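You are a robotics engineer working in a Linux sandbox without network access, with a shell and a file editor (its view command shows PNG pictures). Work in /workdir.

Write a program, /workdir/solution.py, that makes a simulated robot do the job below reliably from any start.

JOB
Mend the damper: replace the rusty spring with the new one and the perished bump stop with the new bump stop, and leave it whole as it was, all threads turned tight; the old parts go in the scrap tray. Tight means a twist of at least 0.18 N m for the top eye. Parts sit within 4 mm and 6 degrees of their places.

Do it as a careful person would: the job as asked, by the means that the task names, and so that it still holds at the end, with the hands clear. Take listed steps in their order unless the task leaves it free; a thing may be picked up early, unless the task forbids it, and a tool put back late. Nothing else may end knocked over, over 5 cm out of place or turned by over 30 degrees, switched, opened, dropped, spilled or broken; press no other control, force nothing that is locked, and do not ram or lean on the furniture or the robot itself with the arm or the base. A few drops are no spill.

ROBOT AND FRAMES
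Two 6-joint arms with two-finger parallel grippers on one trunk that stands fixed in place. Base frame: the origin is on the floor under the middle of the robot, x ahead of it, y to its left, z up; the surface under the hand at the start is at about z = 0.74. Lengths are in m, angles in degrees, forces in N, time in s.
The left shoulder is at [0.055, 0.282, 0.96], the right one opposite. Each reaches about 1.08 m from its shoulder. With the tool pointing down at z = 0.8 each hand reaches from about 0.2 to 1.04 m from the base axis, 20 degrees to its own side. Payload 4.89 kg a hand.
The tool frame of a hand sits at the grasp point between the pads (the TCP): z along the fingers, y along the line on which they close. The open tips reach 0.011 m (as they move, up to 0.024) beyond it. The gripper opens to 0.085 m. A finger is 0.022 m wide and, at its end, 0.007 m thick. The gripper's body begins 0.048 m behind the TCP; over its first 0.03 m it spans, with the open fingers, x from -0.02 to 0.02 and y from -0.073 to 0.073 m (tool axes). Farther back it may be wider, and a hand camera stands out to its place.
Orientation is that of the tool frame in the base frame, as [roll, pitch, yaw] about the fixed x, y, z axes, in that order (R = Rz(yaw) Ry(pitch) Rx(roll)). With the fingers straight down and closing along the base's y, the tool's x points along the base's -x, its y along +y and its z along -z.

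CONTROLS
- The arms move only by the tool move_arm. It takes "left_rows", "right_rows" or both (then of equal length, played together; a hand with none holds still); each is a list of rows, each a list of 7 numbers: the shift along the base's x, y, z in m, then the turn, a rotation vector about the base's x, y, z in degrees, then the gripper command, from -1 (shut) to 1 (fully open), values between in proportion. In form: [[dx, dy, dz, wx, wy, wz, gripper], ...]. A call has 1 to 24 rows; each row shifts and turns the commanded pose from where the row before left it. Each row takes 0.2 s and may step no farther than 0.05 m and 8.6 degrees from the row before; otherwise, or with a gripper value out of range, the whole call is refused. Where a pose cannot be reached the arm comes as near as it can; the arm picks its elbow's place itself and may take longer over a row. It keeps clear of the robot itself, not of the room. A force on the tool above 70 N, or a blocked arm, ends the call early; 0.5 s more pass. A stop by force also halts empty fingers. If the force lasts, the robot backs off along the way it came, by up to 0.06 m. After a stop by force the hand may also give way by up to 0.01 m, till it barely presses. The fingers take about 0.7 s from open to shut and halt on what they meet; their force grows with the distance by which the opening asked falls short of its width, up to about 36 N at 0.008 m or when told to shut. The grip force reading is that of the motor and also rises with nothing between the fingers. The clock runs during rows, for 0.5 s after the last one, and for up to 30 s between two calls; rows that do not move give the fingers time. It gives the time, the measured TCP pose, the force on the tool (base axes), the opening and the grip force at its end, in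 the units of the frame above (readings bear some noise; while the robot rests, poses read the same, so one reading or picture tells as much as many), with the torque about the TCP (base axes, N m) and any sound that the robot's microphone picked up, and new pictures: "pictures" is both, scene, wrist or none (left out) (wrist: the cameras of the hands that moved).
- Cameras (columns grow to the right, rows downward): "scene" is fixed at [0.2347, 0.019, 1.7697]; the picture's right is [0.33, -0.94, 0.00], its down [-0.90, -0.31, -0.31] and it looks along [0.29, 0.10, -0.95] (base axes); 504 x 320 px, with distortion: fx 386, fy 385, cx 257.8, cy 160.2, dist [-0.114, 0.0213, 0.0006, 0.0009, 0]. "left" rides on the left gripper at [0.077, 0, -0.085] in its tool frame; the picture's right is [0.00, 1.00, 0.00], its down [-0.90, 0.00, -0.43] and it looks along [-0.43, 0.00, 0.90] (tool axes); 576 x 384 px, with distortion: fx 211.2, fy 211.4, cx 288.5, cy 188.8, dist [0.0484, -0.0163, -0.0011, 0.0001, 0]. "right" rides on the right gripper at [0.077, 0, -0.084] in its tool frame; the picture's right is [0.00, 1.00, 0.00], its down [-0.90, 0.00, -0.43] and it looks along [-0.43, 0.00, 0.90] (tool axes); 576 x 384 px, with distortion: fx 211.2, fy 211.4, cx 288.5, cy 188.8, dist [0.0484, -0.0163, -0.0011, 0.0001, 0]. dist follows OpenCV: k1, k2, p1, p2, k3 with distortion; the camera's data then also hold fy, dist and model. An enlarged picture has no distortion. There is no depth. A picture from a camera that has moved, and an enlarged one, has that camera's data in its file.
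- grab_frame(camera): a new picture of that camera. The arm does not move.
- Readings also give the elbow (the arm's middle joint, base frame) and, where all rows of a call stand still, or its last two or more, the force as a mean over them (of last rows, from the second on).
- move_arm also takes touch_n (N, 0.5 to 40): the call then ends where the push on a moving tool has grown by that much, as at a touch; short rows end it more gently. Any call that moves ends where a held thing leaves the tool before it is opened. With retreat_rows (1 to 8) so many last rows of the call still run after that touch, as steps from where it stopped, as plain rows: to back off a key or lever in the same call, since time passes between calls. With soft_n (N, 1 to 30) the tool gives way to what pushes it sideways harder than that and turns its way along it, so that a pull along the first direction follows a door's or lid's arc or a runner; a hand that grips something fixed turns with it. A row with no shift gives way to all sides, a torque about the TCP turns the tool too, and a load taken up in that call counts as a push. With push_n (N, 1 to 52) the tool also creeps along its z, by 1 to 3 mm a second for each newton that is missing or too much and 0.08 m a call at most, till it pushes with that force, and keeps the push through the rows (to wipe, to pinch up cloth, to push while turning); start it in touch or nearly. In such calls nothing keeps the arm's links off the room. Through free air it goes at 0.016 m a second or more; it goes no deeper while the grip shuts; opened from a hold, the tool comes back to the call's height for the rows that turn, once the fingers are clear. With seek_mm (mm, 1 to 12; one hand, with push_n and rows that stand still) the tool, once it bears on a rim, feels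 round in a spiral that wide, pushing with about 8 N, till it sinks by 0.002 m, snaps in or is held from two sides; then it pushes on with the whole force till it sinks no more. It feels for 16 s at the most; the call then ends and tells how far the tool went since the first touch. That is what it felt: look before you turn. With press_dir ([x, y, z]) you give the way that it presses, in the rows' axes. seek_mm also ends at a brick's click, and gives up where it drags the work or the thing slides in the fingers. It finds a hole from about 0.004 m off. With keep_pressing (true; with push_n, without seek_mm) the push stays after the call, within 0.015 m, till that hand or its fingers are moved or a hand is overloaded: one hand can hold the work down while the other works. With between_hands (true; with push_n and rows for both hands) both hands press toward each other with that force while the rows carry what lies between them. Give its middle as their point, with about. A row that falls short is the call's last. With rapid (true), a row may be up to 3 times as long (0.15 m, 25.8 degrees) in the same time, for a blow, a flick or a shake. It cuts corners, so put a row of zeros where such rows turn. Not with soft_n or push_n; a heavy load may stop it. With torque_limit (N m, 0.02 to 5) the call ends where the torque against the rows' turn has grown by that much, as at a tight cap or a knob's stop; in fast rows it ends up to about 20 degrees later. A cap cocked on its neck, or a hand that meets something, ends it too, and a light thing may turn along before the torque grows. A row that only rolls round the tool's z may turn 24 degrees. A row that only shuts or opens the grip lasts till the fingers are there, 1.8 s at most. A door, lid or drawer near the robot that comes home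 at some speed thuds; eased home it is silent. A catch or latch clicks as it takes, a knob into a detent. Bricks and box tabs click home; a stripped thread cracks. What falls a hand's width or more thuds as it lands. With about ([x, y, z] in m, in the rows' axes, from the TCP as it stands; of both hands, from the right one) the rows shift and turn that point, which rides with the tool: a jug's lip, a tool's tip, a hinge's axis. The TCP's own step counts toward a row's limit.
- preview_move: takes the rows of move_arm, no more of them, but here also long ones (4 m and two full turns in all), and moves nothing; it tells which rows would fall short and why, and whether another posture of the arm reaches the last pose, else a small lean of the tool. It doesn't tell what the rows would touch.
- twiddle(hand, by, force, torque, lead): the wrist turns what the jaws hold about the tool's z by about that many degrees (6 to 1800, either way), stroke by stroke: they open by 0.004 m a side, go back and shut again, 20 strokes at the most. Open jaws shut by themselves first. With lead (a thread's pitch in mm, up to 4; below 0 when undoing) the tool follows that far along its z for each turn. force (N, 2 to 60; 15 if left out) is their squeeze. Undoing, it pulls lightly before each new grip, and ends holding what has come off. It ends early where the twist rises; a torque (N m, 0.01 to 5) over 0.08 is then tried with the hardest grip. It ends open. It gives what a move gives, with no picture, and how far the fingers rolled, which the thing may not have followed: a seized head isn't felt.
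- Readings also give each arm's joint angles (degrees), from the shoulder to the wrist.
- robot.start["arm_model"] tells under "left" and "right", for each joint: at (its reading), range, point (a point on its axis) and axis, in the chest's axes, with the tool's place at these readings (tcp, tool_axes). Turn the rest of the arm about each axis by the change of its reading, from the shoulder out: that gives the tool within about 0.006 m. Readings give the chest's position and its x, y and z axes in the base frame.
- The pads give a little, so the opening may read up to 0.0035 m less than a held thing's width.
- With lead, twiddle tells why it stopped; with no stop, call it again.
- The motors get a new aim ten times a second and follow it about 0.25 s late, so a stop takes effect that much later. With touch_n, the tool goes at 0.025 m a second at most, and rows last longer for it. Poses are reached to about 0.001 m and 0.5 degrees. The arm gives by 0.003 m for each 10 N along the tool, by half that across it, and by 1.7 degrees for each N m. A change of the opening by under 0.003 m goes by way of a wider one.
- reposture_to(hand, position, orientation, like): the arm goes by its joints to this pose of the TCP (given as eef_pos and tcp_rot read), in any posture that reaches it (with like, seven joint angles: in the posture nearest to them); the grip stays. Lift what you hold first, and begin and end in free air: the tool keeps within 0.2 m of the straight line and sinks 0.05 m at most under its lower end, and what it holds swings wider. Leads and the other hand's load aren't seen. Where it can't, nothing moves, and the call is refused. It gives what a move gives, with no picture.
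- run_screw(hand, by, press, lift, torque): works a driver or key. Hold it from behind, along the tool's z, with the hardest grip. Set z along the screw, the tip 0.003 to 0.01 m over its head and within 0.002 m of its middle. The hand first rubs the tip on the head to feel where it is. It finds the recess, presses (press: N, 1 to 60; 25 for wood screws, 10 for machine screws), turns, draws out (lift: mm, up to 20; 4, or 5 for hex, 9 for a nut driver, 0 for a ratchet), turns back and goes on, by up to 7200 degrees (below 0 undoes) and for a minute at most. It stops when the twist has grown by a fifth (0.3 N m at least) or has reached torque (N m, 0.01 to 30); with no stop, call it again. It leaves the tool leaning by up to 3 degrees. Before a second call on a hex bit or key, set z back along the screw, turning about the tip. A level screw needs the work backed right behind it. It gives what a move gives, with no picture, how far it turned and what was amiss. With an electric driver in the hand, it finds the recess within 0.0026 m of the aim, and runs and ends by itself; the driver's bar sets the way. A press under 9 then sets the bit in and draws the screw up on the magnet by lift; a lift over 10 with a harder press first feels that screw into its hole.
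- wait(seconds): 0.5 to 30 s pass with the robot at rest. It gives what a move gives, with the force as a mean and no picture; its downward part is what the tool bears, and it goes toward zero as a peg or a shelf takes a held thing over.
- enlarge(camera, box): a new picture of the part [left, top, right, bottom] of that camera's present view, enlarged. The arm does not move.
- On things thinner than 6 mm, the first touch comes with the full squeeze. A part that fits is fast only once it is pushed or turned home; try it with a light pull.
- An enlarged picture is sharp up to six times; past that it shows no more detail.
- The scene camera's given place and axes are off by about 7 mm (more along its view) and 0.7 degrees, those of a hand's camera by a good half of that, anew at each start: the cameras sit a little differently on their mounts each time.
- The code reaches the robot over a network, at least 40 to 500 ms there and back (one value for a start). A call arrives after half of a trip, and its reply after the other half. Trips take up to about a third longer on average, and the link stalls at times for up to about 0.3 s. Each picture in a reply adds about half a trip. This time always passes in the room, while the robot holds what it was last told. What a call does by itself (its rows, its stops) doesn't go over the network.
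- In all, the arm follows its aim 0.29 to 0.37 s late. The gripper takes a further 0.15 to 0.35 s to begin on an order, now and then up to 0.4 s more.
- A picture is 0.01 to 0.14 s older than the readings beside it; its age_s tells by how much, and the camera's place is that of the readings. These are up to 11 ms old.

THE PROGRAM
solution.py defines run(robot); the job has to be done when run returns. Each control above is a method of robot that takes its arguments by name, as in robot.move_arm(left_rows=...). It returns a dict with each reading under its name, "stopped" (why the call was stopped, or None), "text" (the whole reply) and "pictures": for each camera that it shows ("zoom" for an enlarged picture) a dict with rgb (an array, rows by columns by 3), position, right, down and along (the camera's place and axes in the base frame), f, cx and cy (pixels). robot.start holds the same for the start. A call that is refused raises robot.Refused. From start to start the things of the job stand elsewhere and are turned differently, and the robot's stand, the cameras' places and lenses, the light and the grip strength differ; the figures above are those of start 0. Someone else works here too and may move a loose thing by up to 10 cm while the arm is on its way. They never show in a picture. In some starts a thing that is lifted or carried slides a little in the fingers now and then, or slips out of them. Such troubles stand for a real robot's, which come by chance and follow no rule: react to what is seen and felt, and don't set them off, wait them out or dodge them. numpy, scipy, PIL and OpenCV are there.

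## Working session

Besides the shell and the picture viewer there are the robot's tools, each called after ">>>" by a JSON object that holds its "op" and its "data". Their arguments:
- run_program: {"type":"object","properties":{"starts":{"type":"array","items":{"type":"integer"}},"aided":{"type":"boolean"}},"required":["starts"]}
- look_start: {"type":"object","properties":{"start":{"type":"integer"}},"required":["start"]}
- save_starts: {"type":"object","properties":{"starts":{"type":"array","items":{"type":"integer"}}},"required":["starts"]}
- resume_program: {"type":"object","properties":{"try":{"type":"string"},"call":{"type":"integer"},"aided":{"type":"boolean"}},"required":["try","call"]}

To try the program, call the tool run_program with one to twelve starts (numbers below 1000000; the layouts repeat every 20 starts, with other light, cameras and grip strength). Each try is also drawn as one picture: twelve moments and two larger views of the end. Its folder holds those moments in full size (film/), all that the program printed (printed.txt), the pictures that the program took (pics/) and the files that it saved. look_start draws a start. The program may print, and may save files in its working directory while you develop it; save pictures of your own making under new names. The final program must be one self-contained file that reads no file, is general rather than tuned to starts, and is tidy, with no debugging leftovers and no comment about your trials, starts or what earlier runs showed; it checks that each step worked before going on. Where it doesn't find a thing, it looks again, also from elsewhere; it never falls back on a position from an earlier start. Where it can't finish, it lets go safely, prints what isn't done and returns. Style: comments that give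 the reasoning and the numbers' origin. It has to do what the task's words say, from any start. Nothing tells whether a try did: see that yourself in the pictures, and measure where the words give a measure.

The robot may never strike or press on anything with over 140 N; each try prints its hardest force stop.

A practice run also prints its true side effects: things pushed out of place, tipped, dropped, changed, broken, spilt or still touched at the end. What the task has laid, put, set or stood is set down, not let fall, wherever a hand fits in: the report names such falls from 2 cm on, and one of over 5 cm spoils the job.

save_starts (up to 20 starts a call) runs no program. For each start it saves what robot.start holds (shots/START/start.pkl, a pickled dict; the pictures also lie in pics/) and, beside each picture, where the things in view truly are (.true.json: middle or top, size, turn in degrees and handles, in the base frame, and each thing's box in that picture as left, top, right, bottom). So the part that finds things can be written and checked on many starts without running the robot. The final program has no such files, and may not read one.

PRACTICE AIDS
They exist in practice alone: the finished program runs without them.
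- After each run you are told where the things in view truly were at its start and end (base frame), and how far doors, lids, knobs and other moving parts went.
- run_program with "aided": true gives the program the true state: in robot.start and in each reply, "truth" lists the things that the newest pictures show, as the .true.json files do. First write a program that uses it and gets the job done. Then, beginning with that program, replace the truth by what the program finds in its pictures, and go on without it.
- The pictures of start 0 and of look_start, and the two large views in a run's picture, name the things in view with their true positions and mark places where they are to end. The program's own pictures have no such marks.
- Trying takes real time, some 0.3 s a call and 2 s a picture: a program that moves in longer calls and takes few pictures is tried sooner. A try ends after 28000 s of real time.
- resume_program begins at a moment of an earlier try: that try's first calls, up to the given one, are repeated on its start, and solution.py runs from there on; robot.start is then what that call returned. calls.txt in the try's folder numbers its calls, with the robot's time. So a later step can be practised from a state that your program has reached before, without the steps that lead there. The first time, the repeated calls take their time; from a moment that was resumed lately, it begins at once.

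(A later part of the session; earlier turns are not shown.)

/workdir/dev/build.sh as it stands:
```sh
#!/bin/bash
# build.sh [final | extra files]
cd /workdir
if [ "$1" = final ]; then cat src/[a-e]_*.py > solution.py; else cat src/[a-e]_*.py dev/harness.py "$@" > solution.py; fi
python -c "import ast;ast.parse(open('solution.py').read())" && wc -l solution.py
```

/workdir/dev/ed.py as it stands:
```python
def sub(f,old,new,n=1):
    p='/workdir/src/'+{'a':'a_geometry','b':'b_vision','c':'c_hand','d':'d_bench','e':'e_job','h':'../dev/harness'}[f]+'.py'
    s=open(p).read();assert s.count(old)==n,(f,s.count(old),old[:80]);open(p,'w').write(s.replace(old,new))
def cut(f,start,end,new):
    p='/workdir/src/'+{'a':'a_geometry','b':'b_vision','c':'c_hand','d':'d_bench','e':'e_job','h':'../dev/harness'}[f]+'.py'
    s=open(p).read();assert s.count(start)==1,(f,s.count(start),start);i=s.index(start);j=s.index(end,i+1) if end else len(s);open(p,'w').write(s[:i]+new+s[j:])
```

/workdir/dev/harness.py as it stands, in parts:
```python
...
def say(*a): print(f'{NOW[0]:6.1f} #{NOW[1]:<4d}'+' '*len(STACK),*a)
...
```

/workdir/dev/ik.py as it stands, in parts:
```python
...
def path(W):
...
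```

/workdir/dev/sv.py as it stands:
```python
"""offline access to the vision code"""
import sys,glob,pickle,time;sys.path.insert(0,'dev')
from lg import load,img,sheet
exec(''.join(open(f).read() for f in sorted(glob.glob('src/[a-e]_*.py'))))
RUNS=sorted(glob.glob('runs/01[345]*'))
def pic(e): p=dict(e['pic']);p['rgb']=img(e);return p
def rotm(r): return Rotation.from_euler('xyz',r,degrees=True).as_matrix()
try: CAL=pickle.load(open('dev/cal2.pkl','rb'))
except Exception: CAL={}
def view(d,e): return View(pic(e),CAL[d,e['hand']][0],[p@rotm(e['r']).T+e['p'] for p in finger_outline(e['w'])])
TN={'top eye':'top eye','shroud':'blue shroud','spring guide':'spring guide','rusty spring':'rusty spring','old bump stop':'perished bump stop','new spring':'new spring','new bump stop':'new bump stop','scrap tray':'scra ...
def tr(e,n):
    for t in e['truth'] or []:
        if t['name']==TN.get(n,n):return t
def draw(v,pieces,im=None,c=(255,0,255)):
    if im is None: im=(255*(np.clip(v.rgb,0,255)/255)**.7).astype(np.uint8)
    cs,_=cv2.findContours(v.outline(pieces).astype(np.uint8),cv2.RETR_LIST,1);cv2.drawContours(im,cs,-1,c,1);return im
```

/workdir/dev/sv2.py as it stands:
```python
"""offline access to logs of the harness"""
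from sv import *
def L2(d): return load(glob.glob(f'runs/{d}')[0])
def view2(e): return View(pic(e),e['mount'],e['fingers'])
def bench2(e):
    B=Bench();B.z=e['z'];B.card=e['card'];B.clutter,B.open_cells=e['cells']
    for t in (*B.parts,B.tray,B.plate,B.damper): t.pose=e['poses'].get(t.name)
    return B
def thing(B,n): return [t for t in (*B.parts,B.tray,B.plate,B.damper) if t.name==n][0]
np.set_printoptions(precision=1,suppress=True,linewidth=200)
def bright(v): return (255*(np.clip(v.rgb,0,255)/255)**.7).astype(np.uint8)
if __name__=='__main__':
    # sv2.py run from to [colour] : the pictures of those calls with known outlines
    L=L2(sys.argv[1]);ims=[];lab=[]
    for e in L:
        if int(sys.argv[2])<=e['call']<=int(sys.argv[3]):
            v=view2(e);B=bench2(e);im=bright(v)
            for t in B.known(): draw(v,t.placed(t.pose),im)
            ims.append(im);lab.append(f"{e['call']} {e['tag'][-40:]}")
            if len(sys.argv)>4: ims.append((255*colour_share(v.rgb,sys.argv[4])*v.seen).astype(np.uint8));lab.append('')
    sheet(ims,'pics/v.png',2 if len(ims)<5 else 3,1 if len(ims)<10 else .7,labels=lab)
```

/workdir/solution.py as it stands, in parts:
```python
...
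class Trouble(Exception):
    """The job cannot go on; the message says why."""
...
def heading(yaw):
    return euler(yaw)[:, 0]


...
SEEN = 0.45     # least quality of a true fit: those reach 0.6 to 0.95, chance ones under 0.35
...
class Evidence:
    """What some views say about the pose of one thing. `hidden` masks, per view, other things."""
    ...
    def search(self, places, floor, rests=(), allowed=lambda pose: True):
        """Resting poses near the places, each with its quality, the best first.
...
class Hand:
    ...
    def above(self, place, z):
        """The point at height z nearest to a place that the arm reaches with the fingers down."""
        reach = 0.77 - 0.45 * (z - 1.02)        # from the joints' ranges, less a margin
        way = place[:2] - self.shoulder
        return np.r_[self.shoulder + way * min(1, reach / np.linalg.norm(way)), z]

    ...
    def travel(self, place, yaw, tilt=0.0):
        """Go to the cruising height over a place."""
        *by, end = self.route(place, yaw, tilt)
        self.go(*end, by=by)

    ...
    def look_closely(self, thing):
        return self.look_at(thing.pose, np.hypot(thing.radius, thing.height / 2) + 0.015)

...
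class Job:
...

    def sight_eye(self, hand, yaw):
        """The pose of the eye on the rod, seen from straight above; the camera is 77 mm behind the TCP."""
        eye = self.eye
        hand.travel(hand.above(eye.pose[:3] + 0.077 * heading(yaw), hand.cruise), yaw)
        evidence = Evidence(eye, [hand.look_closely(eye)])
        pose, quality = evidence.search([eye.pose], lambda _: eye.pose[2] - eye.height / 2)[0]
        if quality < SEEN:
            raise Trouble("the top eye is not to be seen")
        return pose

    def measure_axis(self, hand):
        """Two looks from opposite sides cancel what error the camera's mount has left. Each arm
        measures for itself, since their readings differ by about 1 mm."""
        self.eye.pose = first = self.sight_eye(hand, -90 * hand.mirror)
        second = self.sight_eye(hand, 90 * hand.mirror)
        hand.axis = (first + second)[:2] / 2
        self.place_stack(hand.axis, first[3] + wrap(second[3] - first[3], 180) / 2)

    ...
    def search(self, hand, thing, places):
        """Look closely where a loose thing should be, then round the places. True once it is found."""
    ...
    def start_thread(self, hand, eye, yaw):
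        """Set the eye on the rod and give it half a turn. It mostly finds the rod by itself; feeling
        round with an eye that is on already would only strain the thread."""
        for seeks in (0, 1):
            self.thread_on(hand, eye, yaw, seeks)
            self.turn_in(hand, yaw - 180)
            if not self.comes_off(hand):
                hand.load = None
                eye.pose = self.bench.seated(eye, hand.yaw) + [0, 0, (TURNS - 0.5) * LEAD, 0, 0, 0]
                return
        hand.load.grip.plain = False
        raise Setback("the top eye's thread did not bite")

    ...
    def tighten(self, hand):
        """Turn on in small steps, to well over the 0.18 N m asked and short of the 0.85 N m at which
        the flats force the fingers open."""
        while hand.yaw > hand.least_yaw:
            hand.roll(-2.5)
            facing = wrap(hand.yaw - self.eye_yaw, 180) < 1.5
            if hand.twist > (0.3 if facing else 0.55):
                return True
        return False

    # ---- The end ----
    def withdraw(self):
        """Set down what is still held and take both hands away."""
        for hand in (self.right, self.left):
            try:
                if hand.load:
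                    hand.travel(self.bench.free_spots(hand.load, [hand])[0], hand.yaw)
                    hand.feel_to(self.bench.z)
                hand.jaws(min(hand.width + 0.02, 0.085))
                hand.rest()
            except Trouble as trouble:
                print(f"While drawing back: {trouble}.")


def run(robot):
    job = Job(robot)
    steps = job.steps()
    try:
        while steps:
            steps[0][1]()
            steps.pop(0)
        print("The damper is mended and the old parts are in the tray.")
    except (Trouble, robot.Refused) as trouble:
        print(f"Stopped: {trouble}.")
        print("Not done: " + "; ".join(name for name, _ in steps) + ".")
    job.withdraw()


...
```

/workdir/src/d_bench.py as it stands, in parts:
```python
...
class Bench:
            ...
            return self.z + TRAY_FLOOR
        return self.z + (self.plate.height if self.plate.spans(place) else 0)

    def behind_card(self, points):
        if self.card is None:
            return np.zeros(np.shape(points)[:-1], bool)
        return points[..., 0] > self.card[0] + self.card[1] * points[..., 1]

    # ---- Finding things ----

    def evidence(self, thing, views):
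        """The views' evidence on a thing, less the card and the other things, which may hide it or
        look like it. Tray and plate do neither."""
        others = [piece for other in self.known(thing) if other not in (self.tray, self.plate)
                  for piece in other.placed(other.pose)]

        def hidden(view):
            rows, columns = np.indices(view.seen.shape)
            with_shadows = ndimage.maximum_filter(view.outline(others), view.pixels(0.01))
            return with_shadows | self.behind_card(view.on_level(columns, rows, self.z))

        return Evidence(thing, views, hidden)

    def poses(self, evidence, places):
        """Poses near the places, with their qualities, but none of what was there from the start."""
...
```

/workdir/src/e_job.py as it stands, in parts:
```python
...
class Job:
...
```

View /workdir/pics/v.png

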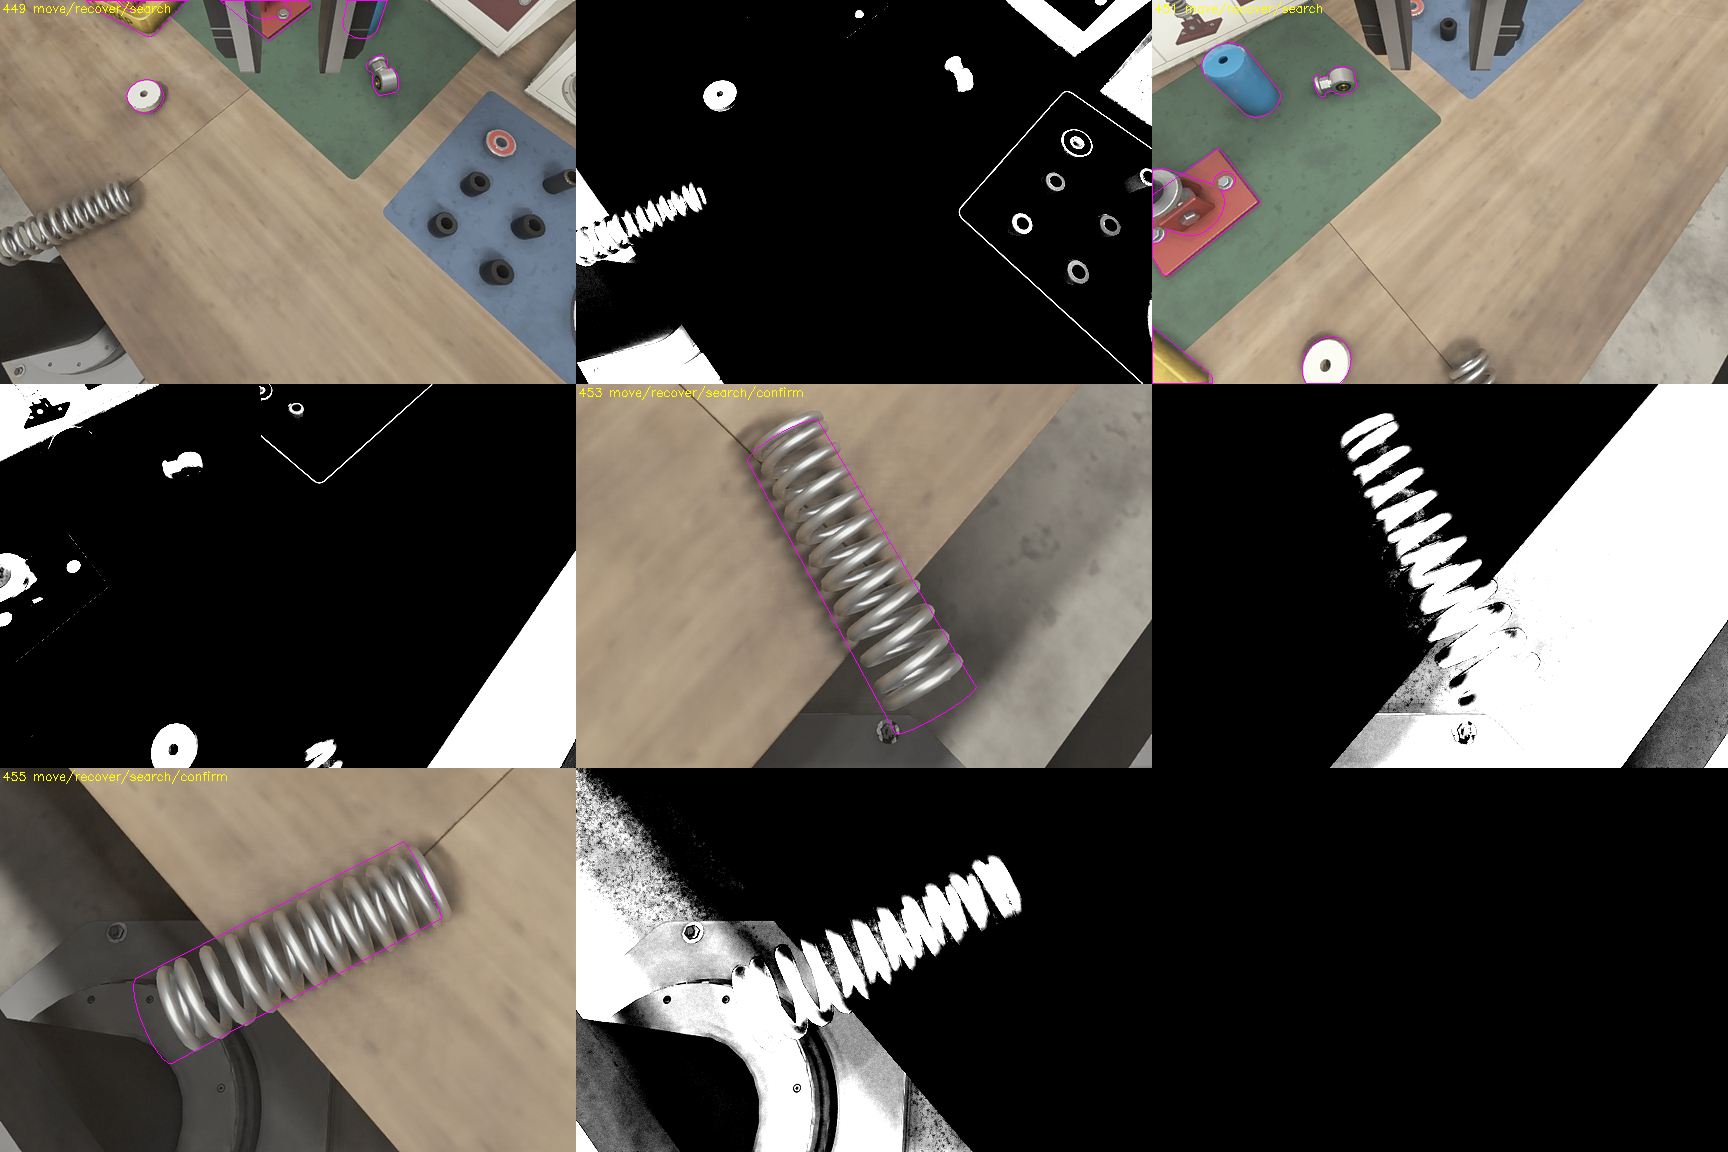

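```bash
cd /workdir && grep -n "behind_card" src/*.py dev/*.py | cut -c1-120; cat > /tmp/e5.py <<'EOF'
import sys; sys.path.insert(0,'/workdir/dev')
from ed import *
cut('d','''    def behind_card(self, points):''','''    # ---- Finding things ----''','''    def out_of_bounds(self, points):
        """Whether points lie before the bench's near edge or behind the card."""
        back = np.inf if self.card is None else self.card[0] + self.card[1] * points[..., 1]
        return (points[..., 0] < self.front) | (points[..., 0] > back)

''')
sub('d','''        """The views' evidence on a thing, less the card and the other things, which may hide it or
        look like it. Tray and plate do neither."""''','''        """The views' evidence on a thing, less the floor, the card and the other things, which may
        hide it or look like it. Tray and plate do neither."""''')
sub('d','self.behind_card(view','self.out_of_bounds(view')
EOF
python /tmp/e5.py; cat > dev/t_edge.py <<'EOF'
from sv2 import *
L=L2('041_start162');E=[e for e in L if e['call'] in (453,455)]
B=bench2(E[0]);B.front=np.percentile(B.open_cells[:,0],3);print('front',B.front)
t=thing(B,'new spring');t.up=np.zeros(3)
print([(p[:3]*1e3,p[3:],round(q,2)) for p,q in B.poses(B.evidence(t,[view2(e) for e in E]),[t.pose])[:2]])
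print([x for x in E[0]['truth'] if x['name']=='new spring'])
EOF
python dev/t_edge.py
```

```text
src/d_bench.py:42:    def behind_card(self, points):
src/d_bench.py:58:            return with_shadows | self.behind_card(view.on_level(columns, rows, self.z))
front 0.24955355680551095
[(array([ 267.8, -149.6,  757.4]), array([164.6,  90. ,   0. ]), 0.67), (array([ 267.8, -149.6,  757.4]), array([344.6,  90. ,   0. ]), 0.67)]
[{'name': 'new spring', 'centre': [0.271, -0.149, 0.757], 'size': [0.036, 0.034, 0.118], 'yaw': -109.0, 'tilt': 90, 'foot_top_z': [0.733, 0.782]}]
```

```bash
cd /workdir && cat > /tmp/redo.py <<'EOF'

_st=Job.start_thread;N=[0]
def st(job,hand,eye,yaw):
    N[0]+=1;off=[40,-15,25,-60][int(abs(hand.mount[3])*1e8)%4] if N[0]==1 else 0
    say('OFFSET',off);return _st(job,hand,eye,yaw+off)
Job.start_thread=st
EOF
dev/build.sh /tmp/redo.py; cp -r src dev/src_v5
```

```text
1651 solution.py
```

>>> {"op": "run_program", "data": {"starts": [172,173,174,175,176,177], "aided": true}}

```text
start 172: the program ran to its end; ended at 1160 s after 621 calls; force stops 0; side effects: none; picture: runs/042_start172/film.png
truly, at the start (base frame, m): new bump stop middle [0.743, -0.043, 0.75], turned -98.0 degrees; new spring middle [0.471, -0.123, 0.799], turned -50.0 degrees; blue shroud middle [0.605, -0.065, 0.893], turned -90.0 degrees; top eye middle [0.605, -0.065, 0.952], turned -90.0 degrees; rusty spring middle [0.605, -0.065, 0.861], turned -90.0 degrees; scrap top [0.673, 0.088, 0.744], turned -115.0 degrees; plug cap middle [0.605, 0.3, 0.764], turned -90.0 degrees; head nut middle [0.54, 0.29, 0.749], turned -90.0 degrees
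truly, at the end (base frame, m): new bump stop middle [0.605, -0.064, 0.885], turned -81.0 degrees; new spring middle [0.605, -0.064, 0.861], turned 89.0 degrees; spring guide middle [0.605, -0.065, 0.92], turned -177.0 degrees; blue shroud middle [0.605, -0.064, 0.893], turned -178.0 degrees; top eye middle [0.605, -0.065, 0.952], turned -90.0 degrees; rusty spring middle [0.653, 0.103, 0.761], turned 65.0 degrees; perished bump stop middle [0.737, 0.059, 0.754], turned -162.0 degrees; scrap top [0.673, 0.088, 0.744], turned -115.0 degrees; rubber bush middle [0.525, -0.465, 0.751], turned -90.0 degrees; rubber bush middle [0.525, -0.405, 0.751], turned -90.0 degrees; head nut middle [0.54, 0.44, 0.749], turned -90.0 degrees; head nut middle [0.54, 0.39, 0.749], turned -90.0 degrees; head nut middle [0.54, 0.34, 0.749], turned -90.0 degrees; rubber bush middle [0.583, -0.465, 0.751], turned -90.0 degrees; rubber bush middle [0.583, -0.405, 0.751], turned -90.0 degrees; wheel hub middle [0.575, -0.595, 0.768], turned -90.0 degrees
The damper is mended and the old parts are in the tray.

start 173: the program ran to its end; ended at 1141 s after 664 calls; force stops 0; side effects: none; picture: runs/042_start173/film.png
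truly, at the start (base frame, m): new bump stop middle [0.656, -0.171, 0.75], turned -24.0 degrees; new spring middle [0.592, 0.069, 0.799], turned -126.0 degrees; blue shroud middle [0.655, 0.035, 0.893], turned -90.0 degrees; top eye middle [0.655, 0.035, 0.952], turned -90.0 degrees; rusty spring middle [0.655, 0.035, 0.861], turned -90.0 degrees; scrap top [0.691, 0.2, 0.744], turned -67.0 degrees
truly, at the end (base frame, m): new spring middle [0.655, 0.036, 0.861], turned 18.0 degrees; blue shroud middle [0.654, 0.035, 0.893], turned 175.0 degrees; top eye middle [0.655, 0.035, 0.952], turned 90.0 degrees; rusty spring middle [0.666, 0.196, 0.761], turned 112.0 degrees; perished bump stop middle [0.756, 0.227, 0.754], turned -23.0 degrees; scrap top [0.691, 0.2, 0.744], turned -67.0 degrees; head nut middle [0.59, 0.44, 0.749], turned -90.0 degrees; head nut middle [0.59, 0.49, 0.749], turned -90.0 degrees; rubber bush middle [0.575, -0.365, 0.751], turned -90.0 degrees; head nut middle [0.59, 0.39, 0.749], turned -90.0 degrees; head nut middle [0.59, 0.54, 0.749], turned -90.0 degrees; wheel hub middle [0.625, -0.495, 0.768], turned -90.0 degrees; rubber bush middle [0.575, -0.305, 0.751], turned -90.0 degrees; plug cap middle [0.655, 0.4, 0.764], turned -90.0 degrees; rubber bush middle [0.633, -0.365, 0.751], turned -90.0 degrees; hollow dowel middle [0.655, 0.465, 0.748], turned -90.0 degrees
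The damper is mended and the old parts are in the tray.

start 174: the program ran to its end; ended at 1195 s after 634 calls; force stops 0; side effects: none; picture: runs/042_start174/film.png
truly, at the start (base frame, m): new bump stop middle [0.669, -0.076, 0.75], turned 108.0 degrees; new spring middle [0.613, 0.007, 0.799], turned -96.0 degrees; blue shroud middle [0.555, 0.035, 0.893], turned -90.0 degrees; top eye middle [0.555, 0.035, 0.952], turned -90.0 degrees; rusty spring middle [0.555, 0.035, 0.861], turned -90.0 degrees; scrap top [0.555, 0.21, 0.744], turned -71.0 degrees; plug cap middle [0.555, 0.4, 0.764], turned -90.0 degrees; reed valve middle [0.635, 0.435, 0.771], turned -90.0 degrees
truly, at the end (base frame, m): new bump stop middle [0.556, 0.035, 0.885], turned 168.0 degrees; new spring middle [0.556, 0.035, 0.861], turned -126.0 degrees; spring guide middle [0.556, 0.036, 0.92], turned -159.0 degrees; blue shroud middle [0.556, 0.034, 0.893], turned 132.0 degrees; top eye middle [0.555, 0.035, 0.952], turned -89.0 degrees; rusty spring middle [0.56, 0.206, 0.761], turned 109.0 degrees; perished bump stop middle [0.482, 0.184, 0.754], turned -44.0 degrees; scrap top [0.555, 0.21, 0.744], turned -71.0 degrees; head nut middle [0.49, 0.44, 0.749], turned -90.0 degrees; head nut middle [0.49, 0.49, 0.749], turned -90.0 degrees; wheel hub middle [0.525, -0.495, 0.768], turned -90.0 degrees; rubber bush middle [0.475, -0.365, 0.751], turned -90.0 degrees; head nut middle [0.49, 0.39, 0.749], turned -90.0 degrees; head nut middle [0.49, 0.54, 0.749], turned -90.0 degrees; plug cap middle [0.555, 0.4, 0.764], turned -90.0 degrees; rubber bush middle [0.475, -0.305, 0.751], turned -90.0 degrees
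the shroud is no longer where it was.
The damper is mended and the old parts are in the tray.

start 175: the program ran to its end; ended at 1238 s after 644 calls; force stops 0; side effects: none; picture: runs/042_start175/film.png
truly, at the start (base frame, m): new bump stop middle [0.487, -0.165, 0.75], turned 89.0 degrees; new spring middle [0.505, -0.073, 0.799], turned -135.0 degrees; blue shroud middle [0.555, 0.035, 0.893], turned -90.0 degrees; top eye middle [0.555, 0.035, 0.952], turned -90.0 degrees; rusty spring middle [0.555, 0.035, 0.861], turned -90.0 degrees; scrap top [0.537, 0.244, 0.744], turned -112.0 degrees; rubber bush middle [0.533, -0.305, 0.751], turned -90.0 degrees; rubber bush middle [0.475, -0.305, 0.751], turned -90.0 degrees
truly, at the end (base frame, m): new bump stop middle [0.556, 0.035, 0.885], turned -122.0 degrees; new spring middle [0.555, 0.036, 0.861], turned 0.0 degrees; spring guide middle [0.555, 0.036, 0.92], turned -179.0 degrees; blue shroud middle [0.555, 0.036, 0.893], turned -180.0 degrees; top eye middle [0.555, 0.035, 0.952], turned 88.0 degrees; rusty spring middle [0.53, 0.253, 0.761], turned 68.0 degrees; perished bump stop middle [0.612, 0.215, 0.754], turned -157.0 degrees; scrap top [0.537, 0.244, 0.744], turned -112.0 degrees; head nut middle [0.49, 0.44, 0.749], turned -90.0 degrees; head nut middle [0.49, 0.49, 0.749], turned -90.0 degrees; wheel hub middle [0.525, -0.495, 0.768], turned -90.0 degrees; rubber bush middle [0.475, -0.365, 0.751], turned -90.0 degrees; head nut middle [0.49, 0.39, 0.749], turned -90.0 degrees; head nut middle [0.49, 0.54, 0.749], turned -90.0 degrees; plug cap middle [0.555, 0.4, 0.764], turned -90.0 degrees; rubber bush middle [0.475, -0.305, 0.751], turned -90.0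 degrees
The damper is mended and the old parts are in the tray.

start 176: the program ran to its end; ended at 1206 s after 613 calls; force stops 0; side effects: none; picture: runs/042_start176/film.png
truly, at the start (base frame, m): new bump stop middle [0.571, -0.181, 0.75], turned -117.0 degrees; new spring middle [0.652, -0.042, 0.799], turned 147.0 degrees; blue shroud middle [0.555, 0.035, 0.893], turned -90.0 degrees; top eye middle [0.555, 0.035, 0.952], turned -90.0 degrees; rusty spring middle [0.555, 0.035, 0.861], turned -90.0 degrees; scrap top [0.441, 0.191, 0.744], turned -84.0 degrees; plug cap middle [0.555, 0.4, 0.764], turned -90.0 degrees; reed valve middle [0.635, 0.435, 0.771], turned -90.0 degrees; spark plug middle [0.635, 0.505, 0.794], turned -90.0 degrees; head nut middle [0.49, 0.39, 0.749], turned -90.0 degrees; hollow dowel middle [0.555, 0.465, 0.748], turned -90.0 degrees; head nut middle [0.49, 0.44, 0.749], turned -90.0 degrees; head nut middle [0.49, 0.49, 0.749], turned -90.0 degrees; hollow dowel middle [0.555, 0.525, 0.748], turned -90.0 degrees
truly, at the end (base frame, m): new bump stop middle [0.555, 0.035, 0.885], turned -71.0 degrees; new spring middle [0.555, 0.035, 0.861], turned -80.0 degrees; spring guide middle [0.555, 0.034, 0.92], turned 179.0 degrees; blue shroud middle [0.555, 0.035, 0.893], turned 177.0 degrees; top eye middle [0.555, 0.035, 0.952], turned -88.0 degrees; rusty spring middle [0.416, 0.193, 0.761], turned 96.0 degrees; perished bump stop middle [0.512, 0.198, 0.754], turned -39.0 degrees; scrap top [0.441, 0.191, 0.744], turned -84.0 degrees; head nut middle [0.49, 0.44, 0.749], turned -90.0 degrees; head nut middle [0.49, 0.49, 0.749], turned -90.0 degrees; wheel hub middle [0.525, -0.495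, 0.768], turned -90.0 degrees; rubber bush middle [0.475, -0.365, 0.751], turned -90.0 degrees; head nut middle [0.49, 0.39, 0.749], turned -90.0 degrees; head nut middle [0.49, 0.54, 0.749], turned -90.0 degrees; plug cap middle [0.555, 0.4, 0.764], turned -90.0 degrees; rubber bush middle [0.475, -0.305, 0.751], turned -90.0 degrees
The damper is mended and the old parts are in the tray.

start 177: the program ran to its end; ended at 1203 s after 677 calls; force stops 0; side effects: none; picture: runs/042_start177/film.png
truly, at the start (base frame, m): new bump stop middle [0.47, -0.048, 0.75], turned 40.0 degrees; new spring middle [0.562, -0.17, 0.799], turned -179.0 degrees; blue shroud middle [0.555, -0.065, 0.893], turned -90.0 degrees; top eye middle [0.555, -0.065, 0.952], turned -90.0 degrees; rusty spring middle [0.555, -0.065, 0.861], turned -90.0 degrees; scrap top [0.506, 0.113, 0.744], turned -108.0 degrees; rubber bush middle [0.475, -0.405, 0.751], turned -90.0 degrees; rubber bush middle [0.533, -0.405, 0.751], turned -90.0 degrees; wheel bearing middle [0.595, -0.4, 0.745], turned -90.0 degrees; rubber bush middle [0.475, -0.465, 0.751], turned -90.0 degrees
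truly, at the end (base frame, m): new bump stop middle [0.555, -0.065, 0.885], turned 161.0 degrees; new spring middle [0.556, -0.065, 0.861], turned -58.0 degrees; spring guide middle [0.555, -0.066, 0.92], turned -171.0 degrees; blue shroud middle [0.556, -0.065, 0.893], turned -170.0 degrees; top eye middle [0.555, -0.065, 0.952], turned -90.0 degrees; rusty spring middle [0.485, 0.126, 0.761], turned 72.0 degrees; perished bump stop middle [0.571, 0.091, 0.754], turned -153.0 degrees; scrap top [0.506, 0.113, 0.744], turned -108.0 degrees; rubber bush middle [0.475, -0.465, 0.751], turned -90.0 degrees; rubber bush middle [0.475, -0.405, 0.751], turned -90.0 degrees; head nut middle [0.49, 0.44, 0.749], turned -90.0 degrees; head nut middle [0.49, 0.39, 0.749], turned -90.0 degrees; rubber bush middle [0.533, -0.465, 0.751], turned -90.0 degrees; rubber bush middle [0.533, -0.405, 0.751], turned -90.0 degrees; head nut middle [0.49, 0.34, 0.749], turned -90.0 degrees; wheel hub middle [0.525, -0.595, 0.768], turned -90.0 degrees
the new bump stop is no longer where it was.
The damper is mended and the old parts are in the tray.
```

```bash
cd /workdir; for s in 172 173 174 175 176 177; do echo "== $s"; grep -E "OFFSET|tighten|thread_on right top" runs/042_start$s/out.txt | tr -s ' ' | cut -c1-100; done
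```

```text
== 172
 761.8 #400 OFFSET -60
 775.8 #406 thread_on right top eye 53.2396 0 -> 0.0047 xy [ 0.2 -0.7] 
 878.7 #461 tighten right -> True yaw 35.6 T 0.36 
1003.7 #537 OFFSET 0
1012.7 #542 thread_on right top eye 113.2396 0 -> 0.0053 xy [ 0.7 -0.5] 
1115.8 #600 tighten right -> True yaw -90.6 T 0.35 
== 173
 753.6 #424 OFFSET -60
 766.5 #430 thread_on right top eye 53.7681 0 -> 0.0108 xy [ 0.5 -0.1] 
 869.8 #493 tighten right -> True yaw 33.4 T 0.38 
 993.1 #577 OFFSET 0
1001.4 #582 thread_on right top eye 113.7681 0 -> 0.0060 xy [ 0.5 -0.3] 
1100.8 #643 tighten right -> True yaw -90.7 T 0.5 
== 174
 801.5 #416 OFFSET -60
 815.3 #422 thread_on right top eye 53.5434 0 -> 0.0053 xy [-0.4 -0.6] 
 920.2 #479 tighten right -> True yaw 34.1 T 0.42 
1046.4 #554 OFFSET 0
1055.2 #559 thread_on right top eye 113.5434 0 -> 0.0059 xy [-0.4 -1.4] 
1151.9 #612 tighten right -> True yaw -89.5 T 0.4 
== 175
 823.2 #413 OFFSET -60
 837.2 #419 thread_on right top eye 53.2912 0 -> 0.0050 xy [-1.1 0.5] 
 947.8 #478 tighten right -> True yaw 36.0 T 0.32 
1081.1 #560 OFFSET 0
1090.0 #565 thread_on right top eye 113.2912 0 -> 0.0054 xy [-1.2 0.4] 
1193.8 #622 tighten right -> True yaw -93.0 T 0.37 
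== 176
 785.2 #388 OFFSET -15
 800.7 #394 thread_on right top eye 99.0208 0 -> 0.0057 xy [-0.6 0.3] 
 909.3 #450 tighten right -> True yaw 80.2 T 0.31 
1049.2 #531 OFFSET 0
1058.3 #536 thread_on right top eye 114.0208 0 -> 0.0056 xy [-0.5 0.2] 
1160.9 #590 tighten right -> True yaw -88.9 T 0.4 
== 177
 807.6 #438 OFFSET -60
 820.8 #444 thread_on right top eye 53.7697 0 -> 0.0087 xy [-0. 1.8] 
 928.9 #510 tighten right -> True yaw 33.5 T 0.38 
1056.3 #595 OFFSET 0
1064.6 #600 thread_on right top eye 113.7697 0 -> 0.0055 xy [-1. 1.2] 
1158.2 #653 tighten right -> True yaw -90.1 T 0.37 
```

```bash
cd /workdir && cat > /tmp/e6.py <<'EOF'
import sys; sys.path.insert(0,'/workdir/dev')
from ed import *
cut('e','''    def sight_eye(self, hand, yaw):''','''    def measure_axis(''','''    def sight_eye(self, hand, yaw):
        """The pose of the eye on the rod, seen from straight above; the camera is 77 mm behind the
        TCP. Where that shows nothing, it is looked for from either side."""
        eye = self.eye
        for turned, back in ((yaw, 0.077), (yaw + 25, 0.04), (yaw - 25, 0.04)):
            hand.travel(hand.above(eye.pose[:3] + back * heading(turned), hand.cruise), turned)
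            evidence = Evidence(eye, [hand.look_closely(eye)])
            pose, quality = evidence.search([eye.pose], lambda _: eye.pose[2] - eye.height / 2)[0]
            if quality > SEEN:
                return pose
        raise Trouble("the top eye is not to be seen")

''')
sub('e','''        """Set the eye on the rod and give it half a turn. It mostly finds the rod by itself; feeling
        round with an eye that is on already would only strain the thread."""''','''        """Set the eye on the rod and give it half a turn; a pull then tells whether it has bitten.
        Feeling round comes second, since it would strain the thread of an eye that is on already."""''')
sub('e','''    except (Trouble, robot.Refused) as trouble:
        print(f"Stopped: {trouble}.")
''','''    except Exception as error:      # whatever the cause, the hands have to let go and draw back
        print(f"Stopped: {error}.")
''')
sub('e','''            except Trouble as trouble:
                print(f"While drawing back: {trouble}.")''','''            except (Trouble, hand.robot.Refused) as error:
                print(f"While drawing back: {error}.")''')
EOF
python /tmp/e6.py; dev/build.sh final; awk 'length>118' solution.py | wc -l; grep -nE "#|\"\"\"" solution.py | grep -iE "start[s ]|tri(al|ed|es)|run[s ]|test|debug|earlier|practice|mostly|seen in|dev" | cut -c1-160; grep -nE "open\(|pickle|truth|time\." solution.py; python - <<'EOF'
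import ast,re
src=open('/workdir/solution.py').read();t=ast.parse(src)
names=[n.name for n in ast.walk(t) if isinstance(n,(ast.FunctionDef,ast.ClassDef))]
names+=[x.id for n in t.body if isinstance(n,ast.Assign) for x in n.targets]
names+=[a.asname or a.name for n in t.body if isinstance(n,(ast.Import,ast.ImportFrom)) for a in n.names]
print('used once:',[n for n in names if len(re.findall(r'\b'+n+r'\b',src))<2])
EOF
grep -n -B3 "^# -----" solution.py | head -50
```

```text
1552 solution.py
0
32:    """A step has failed, but may be tried again."""
496:                        # Things mostly stand, and a small one looks much the same whichever way is up.
588:        """Run rows of shifts and turns. True if a touch or a torque limit ended them."""
1027:TRIES = 16          # for one part; righting one that has fallen takes up to five
1037:        self.restarts = 2       # of the eye's thread that are left
1079:        """The base plate's long side runs along the eye's flats."""
used once: ['run', '__post_init__']
36-    """This hand cannot get at the part."""
37-
38-
39:# --------------------------------------------------------------------------------------------
40-# Geometry
41:# --------------------------------------------------------------------------------------------
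--
219-    return least
220-
221-
222:# --------------------------------------------------------------------------------------------
223-# Seeing
224:# --------------------------------------------------------------------------------------------
--
498-        return sorted(found, key=lambda entry: -entry[1])
499-
500-
501:# --------------------------------------------------------------------------------------------
502-# One hand
503:# --------------------------------------------------------------------------------------------
--
809-        return 0.02 + 1e-4 * min(skew, 90 - skew), False, tilt, 90 * round(to_foot / 90)
810-
811-
812:# --------------------------------------------------------------------------------------------
813-# What is where
814:# --------------------------------------------------------------------------------------------
--
1018-        raise NoRoom(f"the {hand.side} hand has no room for the {part.name}")
1019-
1020-
1021:# --------------------------------------------------------------------------------------------
1022-# The job
1023:# --------------------------------------------------------------------------------------------
```

```bash
cd /workdir && cat > /tmp/e7.py <<'EOF'
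import sys; sys.path.insert(0,'/workdir/dev')
from ed import *
sub('e','''            if hand.twist > (0.3 if facing else 0.55):
                return True
''','''            if hand.twist > (0.3 if facing else 0.55):
                print(f"The top eye is tightened to {hand.twist:.2f} N m.")
                return True
''')
EOF
python /tmp/e7.py; dev/build.sh final; md5sum solution.py; rm -rf dev/src_v6; cp -r src dev/src_v6
```

```text
1553 solution.py
715cdfccfcac99e3e64abac61d36267d  solution.py
```

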